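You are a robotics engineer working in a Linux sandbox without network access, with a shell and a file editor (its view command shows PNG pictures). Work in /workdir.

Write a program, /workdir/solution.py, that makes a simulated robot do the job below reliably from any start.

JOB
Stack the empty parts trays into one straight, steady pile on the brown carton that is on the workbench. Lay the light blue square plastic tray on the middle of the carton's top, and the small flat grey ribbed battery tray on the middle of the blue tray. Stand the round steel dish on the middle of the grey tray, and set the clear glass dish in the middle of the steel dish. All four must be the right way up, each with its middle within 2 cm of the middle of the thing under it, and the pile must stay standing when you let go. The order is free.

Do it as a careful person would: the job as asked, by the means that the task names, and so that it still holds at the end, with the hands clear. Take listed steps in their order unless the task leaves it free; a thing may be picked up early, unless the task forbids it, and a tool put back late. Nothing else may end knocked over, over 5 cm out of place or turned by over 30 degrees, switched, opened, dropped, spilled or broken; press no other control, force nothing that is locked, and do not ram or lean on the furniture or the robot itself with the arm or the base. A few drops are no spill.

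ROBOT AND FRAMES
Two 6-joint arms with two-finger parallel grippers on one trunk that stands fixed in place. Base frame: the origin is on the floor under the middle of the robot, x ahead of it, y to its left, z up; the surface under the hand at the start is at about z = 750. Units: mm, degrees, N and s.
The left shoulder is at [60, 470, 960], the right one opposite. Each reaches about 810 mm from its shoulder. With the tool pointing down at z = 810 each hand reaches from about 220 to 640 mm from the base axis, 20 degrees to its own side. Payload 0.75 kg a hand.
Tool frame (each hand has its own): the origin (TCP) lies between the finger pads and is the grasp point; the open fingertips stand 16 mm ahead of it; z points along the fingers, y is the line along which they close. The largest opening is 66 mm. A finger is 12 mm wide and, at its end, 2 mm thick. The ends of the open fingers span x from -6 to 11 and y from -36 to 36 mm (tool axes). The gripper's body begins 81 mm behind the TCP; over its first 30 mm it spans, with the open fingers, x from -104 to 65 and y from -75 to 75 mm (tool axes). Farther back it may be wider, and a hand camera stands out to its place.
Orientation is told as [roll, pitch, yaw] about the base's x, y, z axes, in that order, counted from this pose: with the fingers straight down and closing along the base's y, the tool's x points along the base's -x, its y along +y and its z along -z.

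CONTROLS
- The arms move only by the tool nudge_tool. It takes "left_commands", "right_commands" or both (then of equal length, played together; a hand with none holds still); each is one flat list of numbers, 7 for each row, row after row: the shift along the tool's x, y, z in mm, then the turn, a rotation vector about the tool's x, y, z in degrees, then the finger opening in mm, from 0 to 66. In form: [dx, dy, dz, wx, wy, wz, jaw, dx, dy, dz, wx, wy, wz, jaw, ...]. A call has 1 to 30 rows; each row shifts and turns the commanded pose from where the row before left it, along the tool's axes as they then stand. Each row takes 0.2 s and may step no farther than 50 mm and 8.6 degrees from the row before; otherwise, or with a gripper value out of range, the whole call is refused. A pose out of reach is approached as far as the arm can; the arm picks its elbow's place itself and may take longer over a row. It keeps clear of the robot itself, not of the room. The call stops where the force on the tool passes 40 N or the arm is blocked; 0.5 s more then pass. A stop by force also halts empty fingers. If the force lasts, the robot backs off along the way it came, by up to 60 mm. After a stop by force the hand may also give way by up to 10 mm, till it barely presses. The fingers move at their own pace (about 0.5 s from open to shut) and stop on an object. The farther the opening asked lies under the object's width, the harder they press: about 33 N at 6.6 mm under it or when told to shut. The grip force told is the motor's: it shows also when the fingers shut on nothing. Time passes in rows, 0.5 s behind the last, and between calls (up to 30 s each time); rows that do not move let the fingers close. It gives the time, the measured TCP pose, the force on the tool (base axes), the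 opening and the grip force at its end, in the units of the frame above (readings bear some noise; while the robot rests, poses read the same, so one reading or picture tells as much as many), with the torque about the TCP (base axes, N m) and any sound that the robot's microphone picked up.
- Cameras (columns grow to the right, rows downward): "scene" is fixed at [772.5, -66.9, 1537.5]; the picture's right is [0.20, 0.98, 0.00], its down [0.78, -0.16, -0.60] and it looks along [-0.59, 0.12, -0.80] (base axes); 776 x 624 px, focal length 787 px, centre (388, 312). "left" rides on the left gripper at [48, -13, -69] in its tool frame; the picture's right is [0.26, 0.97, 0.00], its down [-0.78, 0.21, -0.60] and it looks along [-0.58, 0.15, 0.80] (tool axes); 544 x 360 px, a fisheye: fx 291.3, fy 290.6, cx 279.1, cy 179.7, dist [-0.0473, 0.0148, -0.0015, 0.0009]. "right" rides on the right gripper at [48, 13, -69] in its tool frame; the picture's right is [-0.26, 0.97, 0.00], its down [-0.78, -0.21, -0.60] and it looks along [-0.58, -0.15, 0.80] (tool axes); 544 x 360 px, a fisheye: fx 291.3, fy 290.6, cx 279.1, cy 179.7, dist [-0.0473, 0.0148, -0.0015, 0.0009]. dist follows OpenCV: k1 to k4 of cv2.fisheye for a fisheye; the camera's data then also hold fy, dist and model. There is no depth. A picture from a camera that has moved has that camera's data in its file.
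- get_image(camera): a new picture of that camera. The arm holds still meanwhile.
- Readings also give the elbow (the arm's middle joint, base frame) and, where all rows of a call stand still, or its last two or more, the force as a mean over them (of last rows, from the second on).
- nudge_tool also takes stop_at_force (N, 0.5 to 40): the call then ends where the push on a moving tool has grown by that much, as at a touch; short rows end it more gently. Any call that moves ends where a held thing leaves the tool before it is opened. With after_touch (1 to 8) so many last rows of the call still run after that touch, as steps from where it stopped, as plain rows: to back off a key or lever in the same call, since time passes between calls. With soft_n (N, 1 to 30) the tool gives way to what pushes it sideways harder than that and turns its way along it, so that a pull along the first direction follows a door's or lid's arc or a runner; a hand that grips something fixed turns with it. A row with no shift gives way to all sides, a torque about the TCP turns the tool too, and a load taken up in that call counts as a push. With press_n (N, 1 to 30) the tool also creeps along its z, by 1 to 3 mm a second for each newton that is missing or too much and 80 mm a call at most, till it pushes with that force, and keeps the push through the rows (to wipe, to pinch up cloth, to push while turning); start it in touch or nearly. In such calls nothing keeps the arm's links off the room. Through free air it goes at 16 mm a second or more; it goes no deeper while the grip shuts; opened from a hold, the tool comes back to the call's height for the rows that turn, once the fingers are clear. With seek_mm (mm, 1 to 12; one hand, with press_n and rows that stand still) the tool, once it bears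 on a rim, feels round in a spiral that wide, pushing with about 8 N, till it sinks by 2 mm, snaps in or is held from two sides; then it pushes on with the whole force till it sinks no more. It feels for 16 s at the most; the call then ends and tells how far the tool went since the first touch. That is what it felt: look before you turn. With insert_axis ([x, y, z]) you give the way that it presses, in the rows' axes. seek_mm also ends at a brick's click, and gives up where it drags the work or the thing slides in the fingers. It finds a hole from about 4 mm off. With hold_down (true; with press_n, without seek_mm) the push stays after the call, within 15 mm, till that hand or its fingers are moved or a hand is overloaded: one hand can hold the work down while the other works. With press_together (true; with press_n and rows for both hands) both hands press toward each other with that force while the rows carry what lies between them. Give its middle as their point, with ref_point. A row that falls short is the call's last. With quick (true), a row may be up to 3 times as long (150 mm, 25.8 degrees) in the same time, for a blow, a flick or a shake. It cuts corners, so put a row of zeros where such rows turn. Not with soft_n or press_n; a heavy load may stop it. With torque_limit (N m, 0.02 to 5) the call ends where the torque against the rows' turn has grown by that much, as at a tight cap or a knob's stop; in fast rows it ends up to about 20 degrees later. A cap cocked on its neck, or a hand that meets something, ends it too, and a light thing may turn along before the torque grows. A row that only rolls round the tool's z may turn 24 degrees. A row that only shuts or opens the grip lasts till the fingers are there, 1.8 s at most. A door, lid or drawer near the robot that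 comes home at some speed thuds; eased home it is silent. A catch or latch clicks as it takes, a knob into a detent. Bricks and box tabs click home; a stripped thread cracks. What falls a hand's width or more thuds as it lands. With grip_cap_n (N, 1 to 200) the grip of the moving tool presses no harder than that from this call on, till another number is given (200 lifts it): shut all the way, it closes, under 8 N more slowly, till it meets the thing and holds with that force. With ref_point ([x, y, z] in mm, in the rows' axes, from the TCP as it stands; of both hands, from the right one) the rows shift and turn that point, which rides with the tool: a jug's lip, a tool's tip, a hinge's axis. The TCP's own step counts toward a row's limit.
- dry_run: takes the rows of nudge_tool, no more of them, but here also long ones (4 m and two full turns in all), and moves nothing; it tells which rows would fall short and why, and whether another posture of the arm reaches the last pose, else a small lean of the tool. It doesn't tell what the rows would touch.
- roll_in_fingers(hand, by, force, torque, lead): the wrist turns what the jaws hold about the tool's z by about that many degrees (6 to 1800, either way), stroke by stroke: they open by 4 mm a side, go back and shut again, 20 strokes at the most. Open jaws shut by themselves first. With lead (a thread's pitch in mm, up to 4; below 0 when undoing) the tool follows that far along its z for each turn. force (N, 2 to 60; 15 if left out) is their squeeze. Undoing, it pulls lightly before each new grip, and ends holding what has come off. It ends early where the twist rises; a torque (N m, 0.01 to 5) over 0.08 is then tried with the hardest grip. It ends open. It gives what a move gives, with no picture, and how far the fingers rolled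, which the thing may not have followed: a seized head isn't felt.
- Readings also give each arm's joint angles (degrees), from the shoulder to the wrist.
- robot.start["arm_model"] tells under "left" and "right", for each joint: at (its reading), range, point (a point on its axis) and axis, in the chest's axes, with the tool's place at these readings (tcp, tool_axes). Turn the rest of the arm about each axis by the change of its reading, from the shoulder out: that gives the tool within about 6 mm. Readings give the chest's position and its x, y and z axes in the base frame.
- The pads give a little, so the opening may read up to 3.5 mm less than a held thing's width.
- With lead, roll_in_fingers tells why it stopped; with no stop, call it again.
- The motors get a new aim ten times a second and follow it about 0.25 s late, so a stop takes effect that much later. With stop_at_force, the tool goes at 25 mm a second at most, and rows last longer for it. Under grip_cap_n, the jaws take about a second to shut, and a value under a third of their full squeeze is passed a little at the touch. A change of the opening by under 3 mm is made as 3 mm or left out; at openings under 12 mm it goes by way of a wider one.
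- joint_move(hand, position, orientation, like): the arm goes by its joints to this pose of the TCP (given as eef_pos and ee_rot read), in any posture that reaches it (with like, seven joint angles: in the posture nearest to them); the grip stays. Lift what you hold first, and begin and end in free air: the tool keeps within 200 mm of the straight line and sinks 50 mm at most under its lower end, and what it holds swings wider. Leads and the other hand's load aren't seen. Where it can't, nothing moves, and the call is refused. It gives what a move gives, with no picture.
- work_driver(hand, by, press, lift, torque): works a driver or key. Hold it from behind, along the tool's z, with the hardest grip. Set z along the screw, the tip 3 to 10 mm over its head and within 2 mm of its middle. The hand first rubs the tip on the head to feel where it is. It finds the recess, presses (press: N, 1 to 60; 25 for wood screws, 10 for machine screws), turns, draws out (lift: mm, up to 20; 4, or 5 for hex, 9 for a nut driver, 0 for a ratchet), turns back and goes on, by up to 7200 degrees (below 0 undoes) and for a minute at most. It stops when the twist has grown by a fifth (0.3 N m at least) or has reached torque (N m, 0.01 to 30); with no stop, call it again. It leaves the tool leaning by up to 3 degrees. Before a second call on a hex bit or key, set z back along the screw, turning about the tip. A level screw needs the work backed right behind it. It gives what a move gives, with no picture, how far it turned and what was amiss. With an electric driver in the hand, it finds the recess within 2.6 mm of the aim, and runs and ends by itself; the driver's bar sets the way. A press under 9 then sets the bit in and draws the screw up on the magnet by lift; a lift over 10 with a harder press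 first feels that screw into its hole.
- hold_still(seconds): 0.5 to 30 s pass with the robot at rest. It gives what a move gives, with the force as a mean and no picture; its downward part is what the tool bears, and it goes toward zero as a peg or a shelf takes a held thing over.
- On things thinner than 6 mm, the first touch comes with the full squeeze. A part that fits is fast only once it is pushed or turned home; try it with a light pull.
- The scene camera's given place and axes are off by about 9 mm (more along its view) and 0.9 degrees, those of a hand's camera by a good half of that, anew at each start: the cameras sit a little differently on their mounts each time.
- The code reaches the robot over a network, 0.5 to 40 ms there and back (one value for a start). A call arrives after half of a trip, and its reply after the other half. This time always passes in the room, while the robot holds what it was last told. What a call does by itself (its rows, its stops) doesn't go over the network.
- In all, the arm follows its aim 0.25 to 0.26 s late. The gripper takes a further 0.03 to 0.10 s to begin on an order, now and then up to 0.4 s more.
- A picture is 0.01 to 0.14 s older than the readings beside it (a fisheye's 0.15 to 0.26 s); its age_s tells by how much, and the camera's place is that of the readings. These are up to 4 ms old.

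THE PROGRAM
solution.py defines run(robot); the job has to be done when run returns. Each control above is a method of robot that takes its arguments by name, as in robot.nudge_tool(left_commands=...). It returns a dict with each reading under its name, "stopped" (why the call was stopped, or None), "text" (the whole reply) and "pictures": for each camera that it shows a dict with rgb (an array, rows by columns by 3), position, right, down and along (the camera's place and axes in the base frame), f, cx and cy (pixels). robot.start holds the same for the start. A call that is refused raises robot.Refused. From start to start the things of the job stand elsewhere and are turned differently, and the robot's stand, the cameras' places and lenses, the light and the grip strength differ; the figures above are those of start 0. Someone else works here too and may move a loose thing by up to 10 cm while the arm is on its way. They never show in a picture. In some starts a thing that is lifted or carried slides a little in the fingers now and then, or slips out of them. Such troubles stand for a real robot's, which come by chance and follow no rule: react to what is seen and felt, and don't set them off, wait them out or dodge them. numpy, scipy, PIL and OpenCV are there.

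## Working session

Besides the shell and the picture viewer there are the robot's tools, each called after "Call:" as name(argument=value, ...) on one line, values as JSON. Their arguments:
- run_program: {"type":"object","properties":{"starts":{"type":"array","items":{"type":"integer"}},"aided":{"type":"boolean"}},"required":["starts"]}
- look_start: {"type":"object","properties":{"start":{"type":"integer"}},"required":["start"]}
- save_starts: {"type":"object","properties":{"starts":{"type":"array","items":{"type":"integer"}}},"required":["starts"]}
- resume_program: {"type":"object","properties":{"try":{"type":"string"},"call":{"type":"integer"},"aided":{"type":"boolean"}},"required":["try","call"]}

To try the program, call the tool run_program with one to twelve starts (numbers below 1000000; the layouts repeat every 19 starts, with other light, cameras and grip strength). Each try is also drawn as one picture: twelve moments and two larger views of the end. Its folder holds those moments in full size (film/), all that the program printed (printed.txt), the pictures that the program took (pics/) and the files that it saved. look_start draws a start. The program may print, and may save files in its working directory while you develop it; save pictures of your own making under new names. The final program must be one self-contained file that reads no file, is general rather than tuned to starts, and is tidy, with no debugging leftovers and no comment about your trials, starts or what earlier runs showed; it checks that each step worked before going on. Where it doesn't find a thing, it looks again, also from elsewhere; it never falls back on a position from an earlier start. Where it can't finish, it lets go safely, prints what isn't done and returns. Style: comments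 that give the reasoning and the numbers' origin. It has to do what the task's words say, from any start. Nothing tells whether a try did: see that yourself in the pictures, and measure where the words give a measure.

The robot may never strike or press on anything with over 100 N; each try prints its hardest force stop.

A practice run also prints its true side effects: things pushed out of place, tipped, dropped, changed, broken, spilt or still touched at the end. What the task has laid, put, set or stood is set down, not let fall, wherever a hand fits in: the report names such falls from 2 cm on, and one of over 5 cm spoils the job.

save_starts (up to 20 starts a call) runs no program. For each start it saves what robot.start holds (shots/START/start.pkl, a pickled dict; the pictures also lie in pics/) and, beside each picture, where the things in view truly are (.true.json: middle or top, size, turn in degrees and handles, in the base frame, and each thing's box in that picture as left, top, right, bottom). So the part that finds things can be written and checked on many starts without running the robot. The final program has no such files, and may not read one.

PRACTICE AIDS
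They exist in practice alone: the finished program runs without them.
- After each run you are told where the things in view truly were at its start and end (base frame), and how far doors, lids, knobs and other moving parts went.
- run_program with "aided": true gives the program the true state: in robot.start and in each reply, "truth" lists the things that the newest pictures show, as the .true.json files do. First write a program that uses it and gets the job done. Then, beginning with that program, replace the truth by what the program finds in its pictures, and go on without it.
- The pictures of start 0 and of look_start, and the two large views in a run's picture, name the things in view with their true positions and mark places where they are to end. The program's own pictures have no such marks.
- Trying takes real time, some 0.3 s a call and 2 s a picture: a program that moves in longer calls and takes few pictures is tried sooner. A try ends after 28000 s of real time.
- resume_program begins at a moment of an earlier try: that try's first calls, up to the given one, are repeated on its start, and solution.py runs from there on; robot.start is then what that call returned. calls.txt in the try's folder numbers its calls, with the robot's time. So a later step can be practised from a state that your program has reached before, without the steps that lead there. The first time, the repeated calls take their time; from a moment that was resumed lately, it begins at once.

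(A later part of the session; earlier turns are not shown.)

Call:
run_program(starts=[100,101,102,103,104,105,106,107,108,109])

```text
start 100: the program ran to its end; ended at 211 s after 132 calls; force stops 0; side effects: none; picture: runs/020_start100/film.png
truly, at the start (base frame, mm): board holder middle [500.0, 220.0, 797.0], turned 180.0 degrees; sensor board carton middle [510.0, 65.0, 775.0], turned 5.0 degrees; battery tray middle [526.0, -162.0, 754.0], turned 180.0 degrees; steel parts dish middle [439.0, -372.0, 763.0], turned -169.0 degrees; glass dish middle [330.0, 103.0, 766.0], turned -79.0 degrees; wire reel middle [500.0, 220.0, 770.0], turned 180.0 degrees; solder wire dispenser middle [586.0, -178.0, 758.0], turned 2.0 degrees; controller board middle [670.0, -50.0, 758.0], turned -83.0 degrees; cross screwdriver middle [690.0, 135.0, 765.0], turned -175.0 degrees; sensor board middle [670.0, -180.0, 756.0], turned -96.0 degrees
truly, at the end (base frame, mm): board holder middle [511.0, 63.0, 807.0], turned 140.0 degrees; sensor board carton middle [510.0, 65.0, 775.0], turned 5.0 degrees; battery tray middle [508.0, 60.0, 813.0], turned -129.0 degrees; steel parts dish middle [510.0, 63.0, 830.0], turned -26.0 degrees; glass dish middle [510.0, 63.0, 848.0], turned -118.0 degrees; wire reel middle [500.0, 220.0, 770.0], turned 180.0 degrees; cartridge fuse middle [595.0, -550.0, 753.0], turned -11.0 degrees; magnifying glass middle [670.0, 450.0, 759.0], turned -160.0 degrees; solder wire dispenser middle [586.0, -178.0, 758.0], turned 2.0 degrees; cartridge fuse middle [595.0, -600.0, 753.0], turned -11.0 degrees; soldering iron cord middle [671.0, -388.0, 757.0]
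truly, parts that move: extractor rotor turns from 0 (shut) to 360 (open) degrees: 0 at the start, 0 to 0 on the way, 0 at the end; fume extractor switch turns from -12 (shut) to 12 (open) degrees: -12 at the start, -12 to -12 on the way, -12 at the end; temperature knob turns from 0 (shut) to 240 (open) degrees: 0 at the start, 0 to 0 on the way, 0 at the end

start 101: the program ran to its end; ended at 231 s after 143 calls; force stops 0; side effects: none; picture: runs/020_start101/film.png
truly, at the start (base frame, mm): board holder middle [500.0, 320.0, 797.0], turned 180.0 degrees; sensor board carton middle [416.0, 77.0, 775.0], turned -131.0 degrees; battery tray middle [514.0, -69.0, 754.0], turned 180.0 degrees; steel parts dish middle [424.0, -283.0, 763.0], turned -79.0 degrees; glass dish middle [378.0, 317.0, 766.0], turned -110.0 degrees; solder wire dispenser middle [586.0, -78.0, 758.0], turned 2.0 degrees; wire reel middle [500.0, 320.0, 770.0], turned 180.0 degrees; sensor board middle [670.0, -80.0, 756.0], turned -96.0 degrees
truly, at the end (base frame, mm): board holder middle [417.0, 80.0, 807.0], turned 139.0 degrees; sensor board carton middle [416.0, 77.0, 775.0], turned -131.0 degrees; battery tray middle [416.0, 82.0, 813.0], turned -131.0 degrees; steel parts dish middle [418.0, 84.0, 830.0], turned 16.0 degrees; glass dish middle [418.0, 84.0, 848.0], turned -146.0 degrees; wire reel middle [500.0, 320.0, 770.0], turned 180.0 degrees; cartridge fuse middle [595.0, -450.0, 753.0], turned -11.0 degrees; cartridge fuse middle [595.0, -500.0, 753.0], turned -11.0 degrees; leather desk pad middle [474.0, -688.0, 751.0], turned -179.0 degrees; magnifying glass middle [670.0, 550.0, 759.0], turned -160.0 degrees; usb stick middle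 [639.0, -541.0, 754.0], turned -110.0 degrees; soldering iron cord middle [671.0, -288.0, 757.0]; rechargeable battery middle [700.0, -390.0, 757.0], turned 180.0 degrees
truly, parts that move: fume extractor switch turns from -12 (shut) to 12 (open) degrees: -12 at the start, -12 to -12 on the way, -12 at the end; extractor rotor turns from 0 (shut) to 360 (open) degrees: 0 at the start, 0 to 0 on the way, 0 at the end
Trouble: the glass dish is no longer under the hand.

start 102: the program ran to its end; ended at 242 s after 146 calls; force stops 0; side effects: none; picture: runs/020_start102/film.png
truly, at the start (base frame, mm): board holder middle [450.0, 320.0, 797.0], turned 180.0 degrees; sensor board carton middle [424.0, 33.0, 775.0], turned 2.0 degrees; battery tray middle [477.0, -158.0, 754.0], turned 180.0 degrees; steel parts dish middle [301.0, -91.0, 763.0], turned -86.0 degrees; glass dish middle [323.0, 282.0, 766.0], turned -69.0 degrees; wire reel middle [450.0, 320.0, 770.0], turned 180.0 degrees; solder wire dispenser middle [536.0, -78.0, 758.0], turned 2.0 degrees; cross screwdriver middle [640.0, 235.0, 765.0], turned -175.0 degrees; sensor board middle [620.0, -80.0, 756.0], turned -96.0 degrees; magnifying glass middle [620.0, 550.0, 759.0], turned -160.0 degrees; controller board middle [620.0, 50.0, 758.0], turned -83.0 degrees; soldering iron cord middle [621.0, -288.0, 757.0]; fume extractor switch middle [753.0, -113.0, 883.0], turned to -12.0 degrees (shut -12.0, open 12.0); soldering iron middle [727.0, -190.0, 794.0], turned -90.0 degrees; antistatic brush middle [722.0, 160.0, 756.0], turned -172.0 degrees
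truly, at the end (base frame, mm): board holder middle [424.0, 32.0, 807.0], turned -179.0 degrees; sensor board carton middle [424.0, 33.0, 775.0], turned 2.0 degrees; battery tray middle [425.0, 34.0, 813.0], turned -88.0 degrees; steel parts dish middle [425.0, 32.0, 830.0], turned 19.0 degrees; glass dish middle [425.0, 32.0, 848.0], turned -152.0 degrees; wire reel middle [450.0, 320.0, 770.0], turned 180.0 degrees; cartridge fuse middle [545.0, -450.0, 753.0], turned -11.0 degrees; cartridge fuse middle [545.0, -500.0, 753.0], turned -11.0 degrees; usb stick middle [589.0, -541.0, 754.0], turned -110.0 degrees; leather desk pad middle [424.0, -688.0, 751.0], turned -179.0 degrees; soldering iron cord middle [621.0, -288.0, 757.0]; rechargeable battery middle [650.0, -390.0, 757.0], turned 180.0 degrees; rechargeable battery middle [630.0, -580.0, 757.0], turned 180.0 degrees; rechargeable battery middle [650.0, -550.0, 757.0], turned 180.0 degrees; cross screwdriver middle [640.0, 235.0, 765.0], turned -175.0 degrees; solder wire dispenser middle [536.0, -78.0, 758.0], turned 2.0 degrees
truly, parts that move: fume extractor switch turns from -12 (shut) to 12 (open) degrees: -12 at the start, -12 to -12 on the way, -12 at the end; extractor rotor turns from 0 (shut) to 360 (open) degrees: 0 at the start, 0 to 0 on the way, 0 at the end
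Trouble: the glass dish is no longer under the hand.

start 103: the program ran to its end; ended at 235 s after 149 calls; force stops 0; side effects: none; picture: runs/020_start103/film.png
truly, at the start (base frame, mm): board holder middle [450.0, 370.0, 797.0], turned 180.0 degrees; sensor board carton middle [456.0, 128.0, 775.0], turned -74.0 degrees; battery tray middle [471.0, -127.0, 754.0], turned 180.0 degrees; steel parts dish middle [285.0, -42.0, 763.0], turned 119.0 degrees; glass dish middle [297.0, 282.0, 766.0], turned 79.0 degrees; wire reel middle [450.0, 370.0, 770.0], turned 180.0 degrees; solder wire dispenser middle [536.0, -28.0, 758.0], turned 2.0 degrees; sensor board middle [620.0, -30.0, 756.0], turned -96.0 degrees; controller board middle [620.0, 100.0, 758.0], turned -83.0 degrees; cross screwdriver middle [640.0, 285.0, 765.0], turned -175.0 degrees; magnifying glass middle [620.0, 600.0, 759.0], turned -160.0 degrees
truly, at the end (base frame, mm): board holder middle [456.0, 126.0, 807.0], turned 136.0 degrees; sensor board carton middle [456.0, 128.0, 775.0], turned -74.0 degrees; battery tray middle [452.0, 127.0, 813.0], turned -133.0 degrees; steel parts dish middle [452.0, 126.0, 830.0], turned -120.0 degrees; glass dish middle [452.0, 126.0, 848.0], turned 20.0 degrees; wire reel middle [450.0, 370.0, 770.0], turned -180.0 degrees; cartridge fuse middle [545.0, -400.0, 753.0], turned -11.0 degrees; cartridge fuse middle [545.0, -450.0, 753.0], turned -11.0 degrees; leather desk pad middle [424.0, -638.0, 751.0], turned -179.0 degrees; usb stick middle [589.0, -491.0, 754.0], turned -110.0 degrees; magnifying glass middle [620.0, 600.0, 759.0], turned -160.0 degrees; debug adapter middle [466.0, -713.0, 766.0], turned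 -180.0 degrees; rechargeable battery middle [630.0, -530.0, 757.0], turned 180.0 degrees; rechargeable battery middle [650.0, -340.0, 757.0], turned 180.0 degrees; cross screwdriver middle [640.0, 285.0, 765.0], turned -175.0 degrees; soldering iron cord middle [621.0, -238.0, 757.0]
truly, parts that move: fume extractor switch turns from -12 (shut) to 12 (open) degrees: -12 at the start, -12 to -12 on the way, -12 at the end; extractor rotor turns from 0 (shut) to 360 (open) degrees: 0 at the start, 0 to 0 on the way, 0 at the end

start 104: the program ran to its end; ended at 216 s after 141 calls; force stops 0; side effects: none; picture: runs/020_start104/film.png
truly, at the start (base frame, mm): board holder middle [500.0, 320.0, 797.0], turned 180.0 degrees; sensor board carton middle [420.0, 152.0, 775.0], turned 95.0 degrees; battery tray middle [366.0, -44.0, 754.0], turned 180.0 degrees; steel parts dish middle [454.0, -284.0, 763.0], turned 76.0 degrees; glass dish middle [371.0, 310.0, 766.0], turned 154.0 degrees; wire reel middle [500.0, 320.0, 770.0], turned 180.0 degrees; solder wire dispenser middle [586.0, -78.0, 758.0], turned 2.0 degrees; cross screwdriver middle [690.0, 235.0, 765.0], turned -175.0 degrees; controller board middle [670.0, 50.0, 758.0], turned -83.0 degrees; antistatic brush middle [772.0, 160.0, 756.0], turned -172.0 degrees; sensor board middle [670.0, -80.0, 756.0], turned -96.0 degrees; magnifying glass middle [670.0, 550.0, 759.0], turned -160.0 degrees; soldering iron cord middle [671.0, -288.0, 757.0]
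truly, at the end (base frame, mm): board holder middle [421.0, 151.0, 807.0], turned 95.0 degrees; sensor board carton middle [420.0, 152.0, 775.0], turned 95.0 degrees; battery tray middle [421.0, 150.0, 813.0], turned -175.0 degrees; steel parts dish middle [420.0, 152.0, 830.0], turned -162.0 degrees; glass dish middle [420.0, 152.0, 848.0], turned 114.0 degrees; wire reel middle [500.0, 320.0, 770.0], turned 180.0 degrees; cartridge fuse middle [595.0, -450.0, 753.0], turned -11.0 degrees; cartridge fuse middle [595.0, -500.0, 753.0], turned -11.0 degrees; leather desk pad middle [474.0, -688.0, 751.0], turned -179.0 degrees; usb stick middle [639.0, -541.0, 754.0], turned -110.0 degrees; magnifying glass middle [670.0, 550.0, 759.0], turned -160.0 degrees; soldering iron cord middle [671.0, -288.0, 757.0]; rechargeable battery middle [700.0, -390.0, 757.0], turned 180.0 degrees
truly, parts that move: temperature knob turns from 0 (shut) to 240 (open) degrees: 0 at the start, 0 to 0 on the way, 0 at the end; fume extractor switch turns from -12 (shut) to 12 (open) degrees: -12 at the start, -12 to -12 on the way, -12 at the end; soldering station switch turns from -12 (shut) to 12 (open) degrees: -12 at the start, -12 to -12 on the way, -12 at the end

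start 105: the program ran to its end; ended at 236 s after 148 calls; force stops 0; side effects: none; picture: runs/020_start105/film.png
truly, at the start (base frame, mm): board holder middle [450.0, 270.0, 797.0], turned 180.0 degrees; sensor board carton middle [457.0, 86.0, 775.0], turned -10.0 degrees; battery tray middle [367.0, -72.0, 754.0], turned 180.0 degrees; steel parts dish middle [361.0, -351.0, 763.0], turned -173.0 degrees; glass dish middle [289.0, 277.0, 766.0], turned -24.0 degrees; wire reel middle [450.0, 270.0, 770.0], turned 180.0 degrees; cross screwdriver middle [640.0, 185.0, 765.0], turned -175.0 degrees; solder wire dispenser middle [536.0, -128.0, 758.0], turned 2.0 degrees; controller board middle [620.0, 0.0, 758.0], turned -83.0 degrees; antistatic brush middle [722.0, 110.0, 756.0], turned -172.0 degrees; sensor board middle [620.0, -130.0, 756.0], turned -96.0 degrees; magnifying glass middle [620.0, 500.0, 759.0], turned -160.0 degrees
truly, at the end (base frame, mm): board holder middle [457.0, 86.0, 807.0], turned 80.0 degrees; sensor board carton middle [457.0, 86.0, 775.0], turned -10.0 degrees; battery tray middle [454.0, 87.0, 813.0], turned 170.0 degrees; steel parts dish middle [456.0, 84.0, 830.0], turned -46.0 degrees; glass dish middle [456.0, 84.0, 848.0], turned -67.0 degrees; wire reel middle [450.0, 270.0, 770.0], turned 180.0 degrees; cartridge fuse middle [545.0, -500.0, 753.0], turned -11.0 degrees; cartridge fuse middle [545.0, -550.0, 753.0], turned -11.0 degrees; magnifying glass middle [620.0, 500.0, 759.0], turned -160.0 degrees; soldering iron cord middle [621.0, -338.0, 757.0]; usb stick middle [588.0, -591.0, 754.0], turned -110.0 degrees; solder wire dispenser middle [536.0, -128.0, 758.0], turned 2.0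 degrees; rechargeable battery middle [650.0, -440.0, 757.0], turned 180.0 degrees; leather desk pad middle [424.0, -738.0, 751.0], turned -179.0 degrees; rechargeable battery middle [630.0, -630.0, 757.0], turned 180.0 degrees; rechargeable battery middle [650.0, -600.0, 757.0], turned 180.0 degrees
truly, parts that move: extractor rotor turns from 0 (shut) to 360 (open) degrees: 0 at the start, 0 to 0 on the way, 0 at the end; fume extractor switch turns from -12 (shut) to 12 (open) degrees: -12 at the start, -12 to -12 on the way, -12 at the end; temperature knob turns from 0 (shut) to 240 (open) degrees: 0 at the start, 0 to 0 on the way, 0 at the end; soldering station switch turns from -12 (shut) to 12 (open) degrees: -12 at the start, -12 to -12 on the way, -12 at the end
Trouble: the glass dish is no longer under the hand.

start 106: the program ran to its end; ended at 215 s after 134 calls; force stops 0; side effects: none; picture: runs/020_start106/film.png
truly, at the start (base frame, mm): board holder middle [400.0, 270.0, 797.0], turned 180.0 degrees; sensor board carton middle [297.0, 49.0, 775.0], turned -85.0 degrees; battery tray middle [409.0, -235.0, 754.0], turned 180.0 degrees; steel parts dish middle [305.0, -267.0, 763.0], turned -76.0 degrees; glass dish middle [283.0, 185.0, 766.0], turned -99.0 degrees; solder wire dispenser middle [486.0, -128.0, 758.0], turned 2.0 degrees; sensor board middle [570.0, -130.0, 756.0], turned -96.0 degrees; soldering iron cord middle [571.0, -338.0, 757.0]; fume extractor switch middle [703.0, -163.0, 883.0], turned to -12.0 degrees (shut -12.0, open 12.0); soldering iron middle [677.0, -240.0, 794.0], turned -90.0 degrees; controller board middle [570.0, 0.0, 758.0], turned -83.0 degrees; extractor rotor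 middle [728.0, -120.0, 815.0], turned to 0.0 degrees (shut 0.0, open 360.0); fume extractor middle [735.0, -120.0, 824.0], turned -90.0 degrees; soldering iron stand middle [705.0, -240.0, 779.0], turned 180.0 degrees; cross screwdriver middle [590.0, 185.0, 765.0], turned -175.0 degrees; cartridge fuse middle [495.0, -500.0, 753.0], turned -11.0 degrees
truly, at the end (base frame, mm): board holder middle [299.0, 49.0, 807.0], turned -175.0 degrees; sensor board carton middle [297.0, 49.0, 775.0], turned -85.0 degrees; battery tray middle [302.0, 48.0, 813.0], turned -85.0 degrees; steel parts dish middle [297.0, 50.0, 830.0], turned 23.0 degrees; glass dish middle [297.0, 50.0, 848.0], turned -151.0 degrees; wire reel middle [400.0, 270.0, 770.0], turned 180.0 degrees; cartridge fuse middle [495.0, -500.0, 753.0], turned -11.0 degrees; cartridge fuse middle [495.0, -550.0, 753.0], turned -11.0 degrees; soldering iron cord middle [571.0, -338.0, 757.0]; rechargeable battery middle [600.0, -440.0, 757.0], turned 180.0 degrees; usb stick middle [538.0, -591.0, 754.0], turned -110.0 degrees; solder wire dispenser middle [486.0, -128.0, 758.0], turned 2.0 degrees; leather desk pad middle [374.0, -738.0, 751.0], turned -179.0 degrees; cross screwdriver middle [590.0, 185.0, 765.0], turned -175.0 degrees; rechargeable battery middle [600.0, -600.0, 757.0], turned 180.0 degrees; rechargeable battery middle [580.0, -630.0, 757.0], turned 180.0 degrees
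truly, parts that move: fume extractor switch turns from -12 (shut) to 12 (open) degrees: -12 at the start, -12 to -12 on the way, -12 at the end; extractor rotor turns from 0 (shut) to 360 (open) degrees: 0 at the start, 0 to 0 on the way, 0 at the end

start 107: the program ran to its end; ended at 269 s after 171 calls; force stops 0; side effects: none; picture: runs/020_start107/film.png
truly, at the start (base frame, mm): board holder middle [400.0, 270.0, 797.0], turned 180.0 degrees; sensor board carton middle [332.0, 79.0, 775.0], turned -89.0 degrees; battery tray middle [283.0, -163.0, 754.0], turned 180.0 degrees; steel parts dish middle [333.0, -339.0, 763.0], turned -108.0 degrees; glass dish middle [286.0, 246.0, 766.0], turned -4.0 degrees; wire reel middle [400.0, 270.0, 770.0], turned 180.0 degrees; solder wire dispenser middle [486.0, -128.0, 758.0], turned 2.0 degrees; cross screwdriver middle [590.0, 185.0, 765.0], turned -175.0 degrees; sensor board middle [570.0, -130.0, 756.0], turned -96.0 degrees; controller board middle [570.0, 0.0, 758.0], turned -83.0 degrees; antistatic brush middle [672.0, 110.0, 756.0], turned -172.0 degrees; fume extractor switch middle [703.0, -163.0, 883.0], turned to -12.0 degrees (shut -12.0, open 12.0); magnifying glass middle [570.0, 500.0, 759.0], turned -160.0 degrees; soldering iron cord middle [571.0, -338.0, 757.0]; soldering iron middle [677.0, -240.0, 794.0], turned -90.0 degrees
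truly, at the end (base frame, mm): board holder middle [332.0, 80.0, 807.0], turned -178.0 degrees; sensor board carton middle [332.0, 79.0, 775.0], turned -89.0 degrees; battery tray middle [336.0, 77.0, 813.0], turned 92.0 degrees; steel parts dish middle [334.0, 78.0, 830.0], turned -4.0 degrees; glass dish middle [334.0, 78.0, 848.0], turned -48.0 degrees; wire reel middle [400.0, 270.0, 770.0], turned 180.0 degrees; cartridge fuse middle [495.0, -500.0, 753.0], turned -11.0 degrees; cartridge fuse middle [495.0, -550.0, 753.0], turned -11.0 degrees; magnifying glass middle [570.0, 500.0, 759.0], turned -160.0 degrees; soldering iron cord middle [571.0, -338.0, 757.0]; rechargeable battery middle [600.0, -440.0, 757.0], turned 180.0 degrees; usb stick middle [538.0, -591.0, 754.0], turned -110.0 degrees; solder wire dispenser middle [486.0, -128.0, 758.0], turned 2.0 degrees; leather desk pad middle [374.0, -738.0, 751.0], turned -179.0 degrees; rechargeable battery middle [600.0, -600.0, 757.0], turned 180.0 degrees; rechargeable battery middle [580.0, -630.0, 757.0], turned 180.0 degrees
truly, parts that move: fume extractor switch turns from -12 (shut) to 12 (open) degrees: -12 at the start, -12 to -12 on the way, -12 at the end; temperature knob turns from 0 (shut) to 240 (open) degrees: 0 at the start, 0 to 0 on the way, 0 at the end; extractor rotor turns from 0 (shut) to 360 (open) degrees: 0 at the start, 0 to 0 on the way, 0 at the end; soldering station switch turns from -12 (shut) to 12 (open) degrees: -12 at the start, -12 to -12 on the way, -12 at the end
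Trouble: the blue tray does not go down onto its seat.

start 108: the program ran to its end; ended at 233 s after 143 calls; force stops 0; side effects: none; picture: runs/020_start108/film.png
truly, at the start (base frame, mm): board holder middle [500.0, 220.0, 797.0], turned 180.0 degrees; sensor board carton middle [467.0, 5.0, 775.0], turned -165.0 degrees; battery tray middle [455.0, -153.0, 754.0], turned 180.0 degrees; steel parts dish middle [342.0, -262.0, 763.0], turned 90.0 degrees; glass dish middle [321.0, 139.0, 766.0], turned 36.0 degrees; solder wire dispenser middle [586.0, -178.0, 758.0], turned 2.0 degrees
truly, at the end (base frame, mm): board holder middle [467.0, 6.0, 807.0], turned 105.0 degrees; sensor board carton middle [467.0, 5.0, 775.0], turned -165.0 degrees; battery tray middle [469.0, 6.0, 813.0], turned -164.0 degrees; steel parts dish middle [470.0, 7.0, 830.0], turned -177.0 degrees; glass dish middle [470.0, 7.0, 848.0], turned -43.0 degrees; wire reel middle [500.0, 220.0, 770.0], turned 180.0 degrees; magnifying glass middle [670.0, 450.0, 759.0], turned -160.0 degrees; cartridge fuse middle [595.0, -550.0, 753.0], turned -11.0 degrees; solder wire dispenser middle [586.0, -178.0, 758.0], turned 2.0 degrees; cartridge fuse middle [595.0, -600.0, 753.0], turned -11.0 degrees; soldering iron cord middle [671.0, -388.0, 757.0]
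truly, parts that move: fume extractor switch turns from -12 (shut) to 12 (open) degrees: -12 at the start, -12 to -12 on the way, -12 at the end; extractor rotor turns from 0 (shut) to 360 (open) degrees: 0 at the start, 0 to 0 on the way, 0 at the end

start 109: the program ran to its end; ended at 236 s after 145 calls; force stops 0; side effects: none; picture: runs/020_start109/film.png
truly, at the start (base frame, mm): board holder middle [450.0, 270.0, 797.0], turned 180.0 degrees; sensor board carton middle [436.0, 83.0, 775.0], turned 176.0 degrees; battery tray middle [361.0, -81.0, 754.0], turned 180.0 degrees; steel parts dish middle [459.0, -323.0, 763.0], turned 33.0 degrees; glass dish middle [301.0, 45.0, 766.0], turned 87.0 degrees; wire reel middle [450.0, 270.0, 770.0], turned 180.0 degrees; solder wire dispenser middle [536.0, -128.0, 758.0], turned 2.0 degrees; controller board middle [620.0, 0.0, 758.0], turned -83.0 degrees; cross screwdriver middle [640.0, 185.0, 765.0], turned -175.0 degrees; sensor board middle [620.0, -130.0, 756.0], turned -96.0 degrees; antistatic brush middle [722.0, 110.0, 756.0], turned -172.0 degrees
truly, at the end (base frame, mm): board holder middle [436.0, 82.0, 807.0], turned 86.0 degrees; sensor board carton middle [436.0, 83.0, 775.0], turned 176.0 degrees; battery tray middle [431.0, 83.0, 813.0], turned 174.0 degrees; steel parts dish middle [429.0, 78.0, 830.0], turned 133.0 degrees; glass dish middle [429.0, 78.0, 848.0], turned 23.0 degrees; wire reel middle [450.0, 270.0, 770.0], turned 180.0 degrees; cartridge fuse middle [545.0, -500.0, 753.0], turned -11.0 degrees; cartridge fuse middle [545.0, -550.0, 753.0], turned -11.0 degrees; magnifying glass middle [620.0, 500.0, 759.0], turned -160.0 degrees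; soldering iron cord middle [621.0, -338.0, 757.0]; usb stick middle [588.0, -591.0, 754.0], turned -110.0 degrees; solder wire dispenser middle [536.0, -128.0, 758.0], turned 2.0 degrees; rechargeable battery middle [650.0, -440.0, 757.0], turned 180.0 degrees; leather desk pad middle [424.0, -738.0, 751.0], turned -179.0 degrees; rechargeable battery middle [630.0, -630.0, 757.0], turned 180.0 degrees; cross screwdriver middle [640.0, 185.0, 765.0], turned -175.0 degrees
truly, parts that move: fume extractor switch turns from -12 (shut) to 12 (open) degrees: -12 at the start, -12 to -12 on the way, -12 at the end; extractor rotor turns from 0 (shut) to 360 (open) degrees: 0 at the start, 0 to 0 on the way, 0 at the end; temperature knob turns from 0 (shut) to 240 (open) degrees: 0 at the start, 0 to 0 on the way, 0 at the end
```

```bash
cd /workdir; ls; ls runs | tail -15; wc -l solution.py; ls runs/020_start107
```

```text
__pycache__
crops.py
dev
old
pics
runs
shots
solution.py
src
start0
018_start6
018_start9
019_start1
019_start6
019_start9
020_start100
020_start101
020_start102
020_start103
020_start104
020_start105
020_start106
020_start107
020_start108
020_start109
1355 solution.py
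calls.txt
film
film.png
pics
printed.txt
solution.py
```

View /workdir/runs/020_start107/film.png

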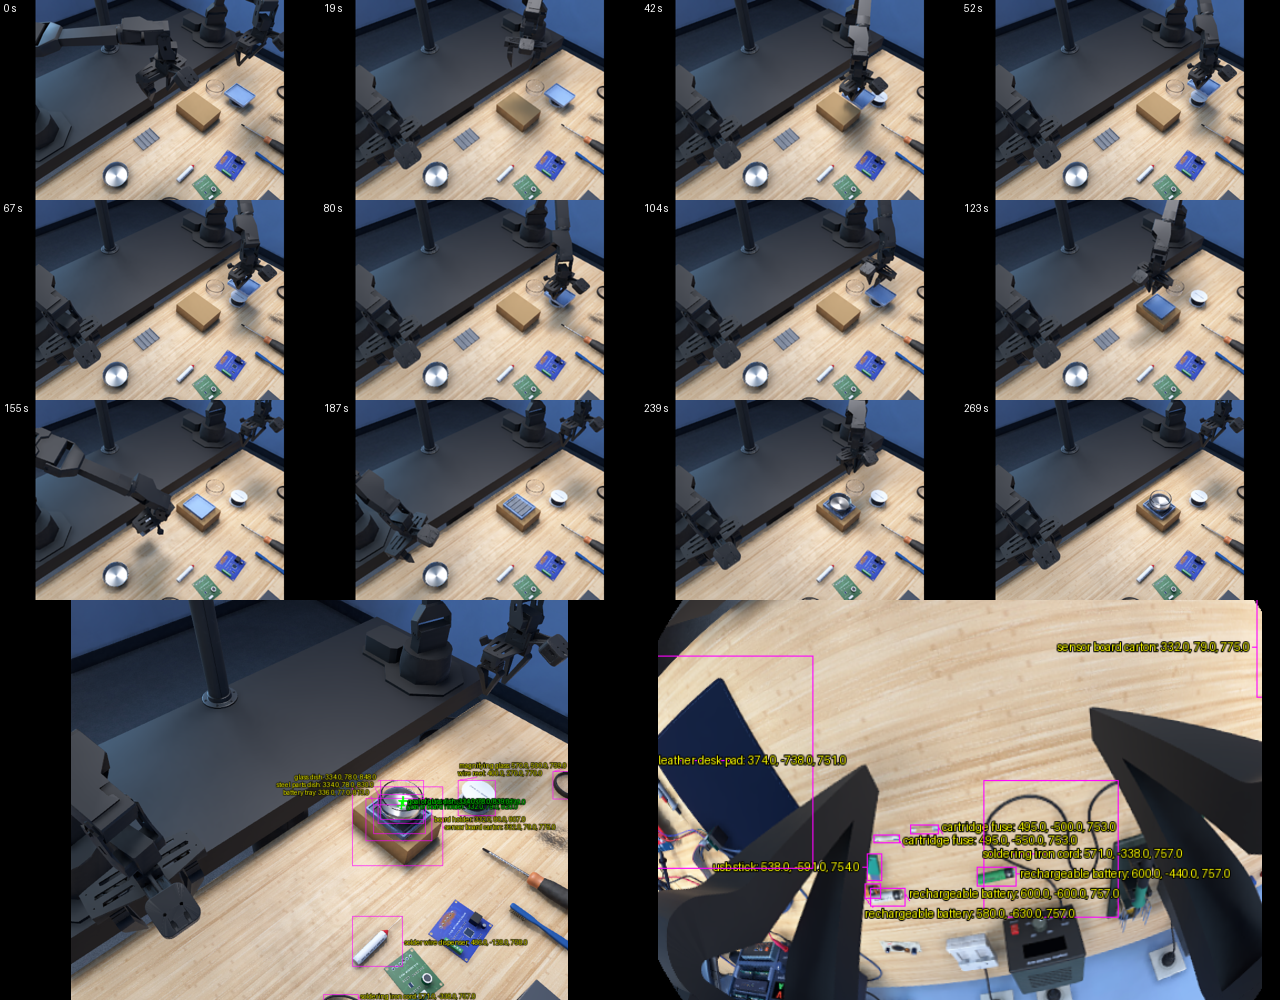

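```bash
cd /workdir; cat runs/020_start107/printed.txt; echo; head -c 6000 runs/020_start107/calls.txt; echo; cmp runs/020_start107/solution.py solution.py && echo same; ls runs/020_start107/pics | head -80
```

```text
Trouble: the blue tray does not go down onto its seat.

1 5.0 s nudge_tool
2 7.3 s nudge_tool
3 7.3 s get_image
4 19.5 s nudge_tool
5 19.5 s get_image
6 24.7 s nudge_tool
7 24.7 s get_image
8 31.6 s nudge_tool
9 32.8 s nudge_tool
10 32.8 s get_image
11 34.1 s nudge_tool
12 34.1 s get_image
13 35.4 s nudge_tool
14 37.1 s nudge_tool
15 39.0 s nudge_tool
16 39.0 s get_image
17 40.3 s nudge_tool
18 42.3 s nudge_tool
19 42.3 s get_image
20 44.4 s nudge_tool
21 44.4 s get_image
22 49.8 s nudge_tool
23 49.8 s get_image
24 51.9 s nudge_tool
25 51.9 s get_image
26 57.0 s nudge_tool
27 57.0 s get_image
28 59.1 s nudge_tool
29 59.1 s get_image
30 64.7 s nudge_tool
31 64.7 s get_image
32 66.9 s nudge_tool
33 66.9 s get_image
34 72.3 s nudge_tool
35 72.3 s get_image
36 74.5 s nudge_tool
37 74.5 s get_image
38 77.9 s nudge_tool
39 78.0 s get_image
40 79.5 s nudge_tool
41 79.5 s get_image
42 80.8 s nudge_tool
43 82.5 s nudge_tool
44 84.2 s nudge_tool
45 85.5 s nudge_tool
46 88.2 s nudge_tool
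47 88.2 s get_image
48 92.3 s nudge_tool
49 92.3 s get_image
50 98.4 s nudge_tool
51 99.5 s nudge_tool
52 99.6 s get_image
53 100.8 s nudge_tool
54 102.0 s nudge_tool
55 102.9 s nudge_tool
56 103.8 s nudge_tool
57 103.8 s get_image
58 105.5 s nudge_tool
59 107.2 s nudge_tool
60 108.9 s nudge_tool
61 108.9 s get_image
62 110.2 s nudge_tool
63 112.9 s nudge_tool
64 112.9 s get_image
65 114.5 s nudge_tool
66 114.5 s get_image
67 116.0 s nudge_tool
68 116.1 s get_image
69 117.3 s nudge_tool
70 117.3 s get_image
71 118.5 s nudge_tool
72 120.3 s nudge_tool
73 122.0 s nudge_tool
74 122.9 s nudge_tool
75 124.8 s nudge_tool
76 124.8 s get_image
77 130.2 s nudge_tool
78 133.1 s nudge_tool
79 133.2 s get_image
80 138.8 s nudge_tool
81 138.8 s get_image
82 144.9 s nudge_tool
83 146.6 s nudge_tool
84 146.7 s get_image
85 147.9 s nudge_tool
86 147.9 s get_image
87 149.2 s nudge_tool
88 150.9 s nudge_tool
89 152.8 s nudge_tool
90 152.8 s get_image
91 154.7 s nudge_tool
92 158.4 s nudge_tool
93 158.5 s get_image
94 160.4 s nudge_tool
95 160.4 s get_image
96 161.9 s nudge_tool
97 163.2 s nudge_tool
98 164.4 s nudge_tool
99 164.4 s get_image
100 165.9 s nudge_tool
101 166.8 s nudge_tool
102 166.8 s get_image
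103 168.3 s nudge_tool
104 168.3 s get_image
105 169.3 s nudge_tool
106 171.0 s nudge_tool
107 173.0 s nudge_tool
108 173.9 s nudge_tool
109 175.6 s nudge_tool
110 175.6 s get_image
111 180.5 s nudge_tool
112 180.5 s get_image
113 186.7 s nudge_tool
114 186.7 s get_image
115 189.3 s nudge_tool
116 190.9 s nudge_tool
117 191.0 s get_image
118 192.2 s nudge_tool
119 192.2 s get_image
120 193.8 s nudge_tool
121 195.6 s nudge_tool
122 197.3 s nudge_tool
123 197.3 s get_image
124 199.2 s nudge_tool
125 203.5 s nudge_tool
126 203.5 s get_image
127 204.9 s nudge_tool
128 206.1 s nudge_tool
129 206.1 s get_image
130 208.2 s nudge_tool
131 208.2 s get_image
132 209.4 s nudge_tool
133 209.5 s get_image
134 210.7 s nudge_tool
135 212.4 s nudge_tool
136 214.3 s nudge_tool
137 215.5 s nudge_tool
138 218.4 s nudge_tool
139 218.4 s get_image
140 225.7 s nudge_tool
141 228.4 s nudge_tool
142 228.4 s get_image
143 233.3 s nudge_tool
144 234.4 s nudge_tool
145 234.4 s get_image
146 236.6 s nudge_tool
147 238.5 s nudge_tool
148 240.2 s nudge_tool
149 240.3 s get_image
150 241.5 s nudge_tool
151 241.5 s get_image
152 243.1 s nudge_tool
153 244.8 s nudge_tool
154 246.6 s nudge_tool
155 246.6 s get_image
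156 248.8 s nudge_tool
157 251.1 s nudge_tool
158 251.1 s get_image
159 252.5 s nudge_tool
160 252.5 s get_image
161 254.0 s nudge_tool
162 254.0 s get_image
163 255.7 s nudge_tool
164 255.7 s get_image
165 256.9 s nudge_tool
166 258.4 s nudge_tool
167 260.3 s nudge_tool
168 261.5 s nudge_tool
169 262.8 s nudge_tool
170 262.8 s get_image
171 269.3 s nudge_tool

same
000_left.json
000_left.png
000_right.json
000_right.png
000_scene.json
000_scene.png
004_scene.json
004_scene.png
007_left.json
007_left.png
010_left.json
010_left.png
014_left.json
014_left.png
016_left.json
016_left.png
021_left.json
021_left.png
025_left.json
025_left.png
027_scene.json
027_scene.png
030_left.json
030_left.png
032_scene.json
032_scene.png
035_left.json
035_left.png
037_scene.json
037_scene.png
040_left.json
040_left.png
042_scene.json
042_scene.png
045_left.json
045_left.png
047_scene.json
047_scene.png
049_left.json
049_left.png
052_left.json
052_left.png
059_left.json
059_left.png
062_left.json
062_left.png
066_left.json
066_left.png
072_left.json
072_left.png
076_left.json
076_left.png
080_left.json
080_left.png
082_left.json
082_left.png
085_left.json
085_left.png
087_left.json
087_left.png
094_left.json
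094_left.png
098_right.json
098_right.png
101_right.json
101_right.png
105_right.json
105_right.png
107_right.json
107_right.png
111_right.json
111_right.png
115_right.json
115_right.png
117_right.json
117_right.png
122_right.json
122_right.png
125_right.json
125_right.png
```

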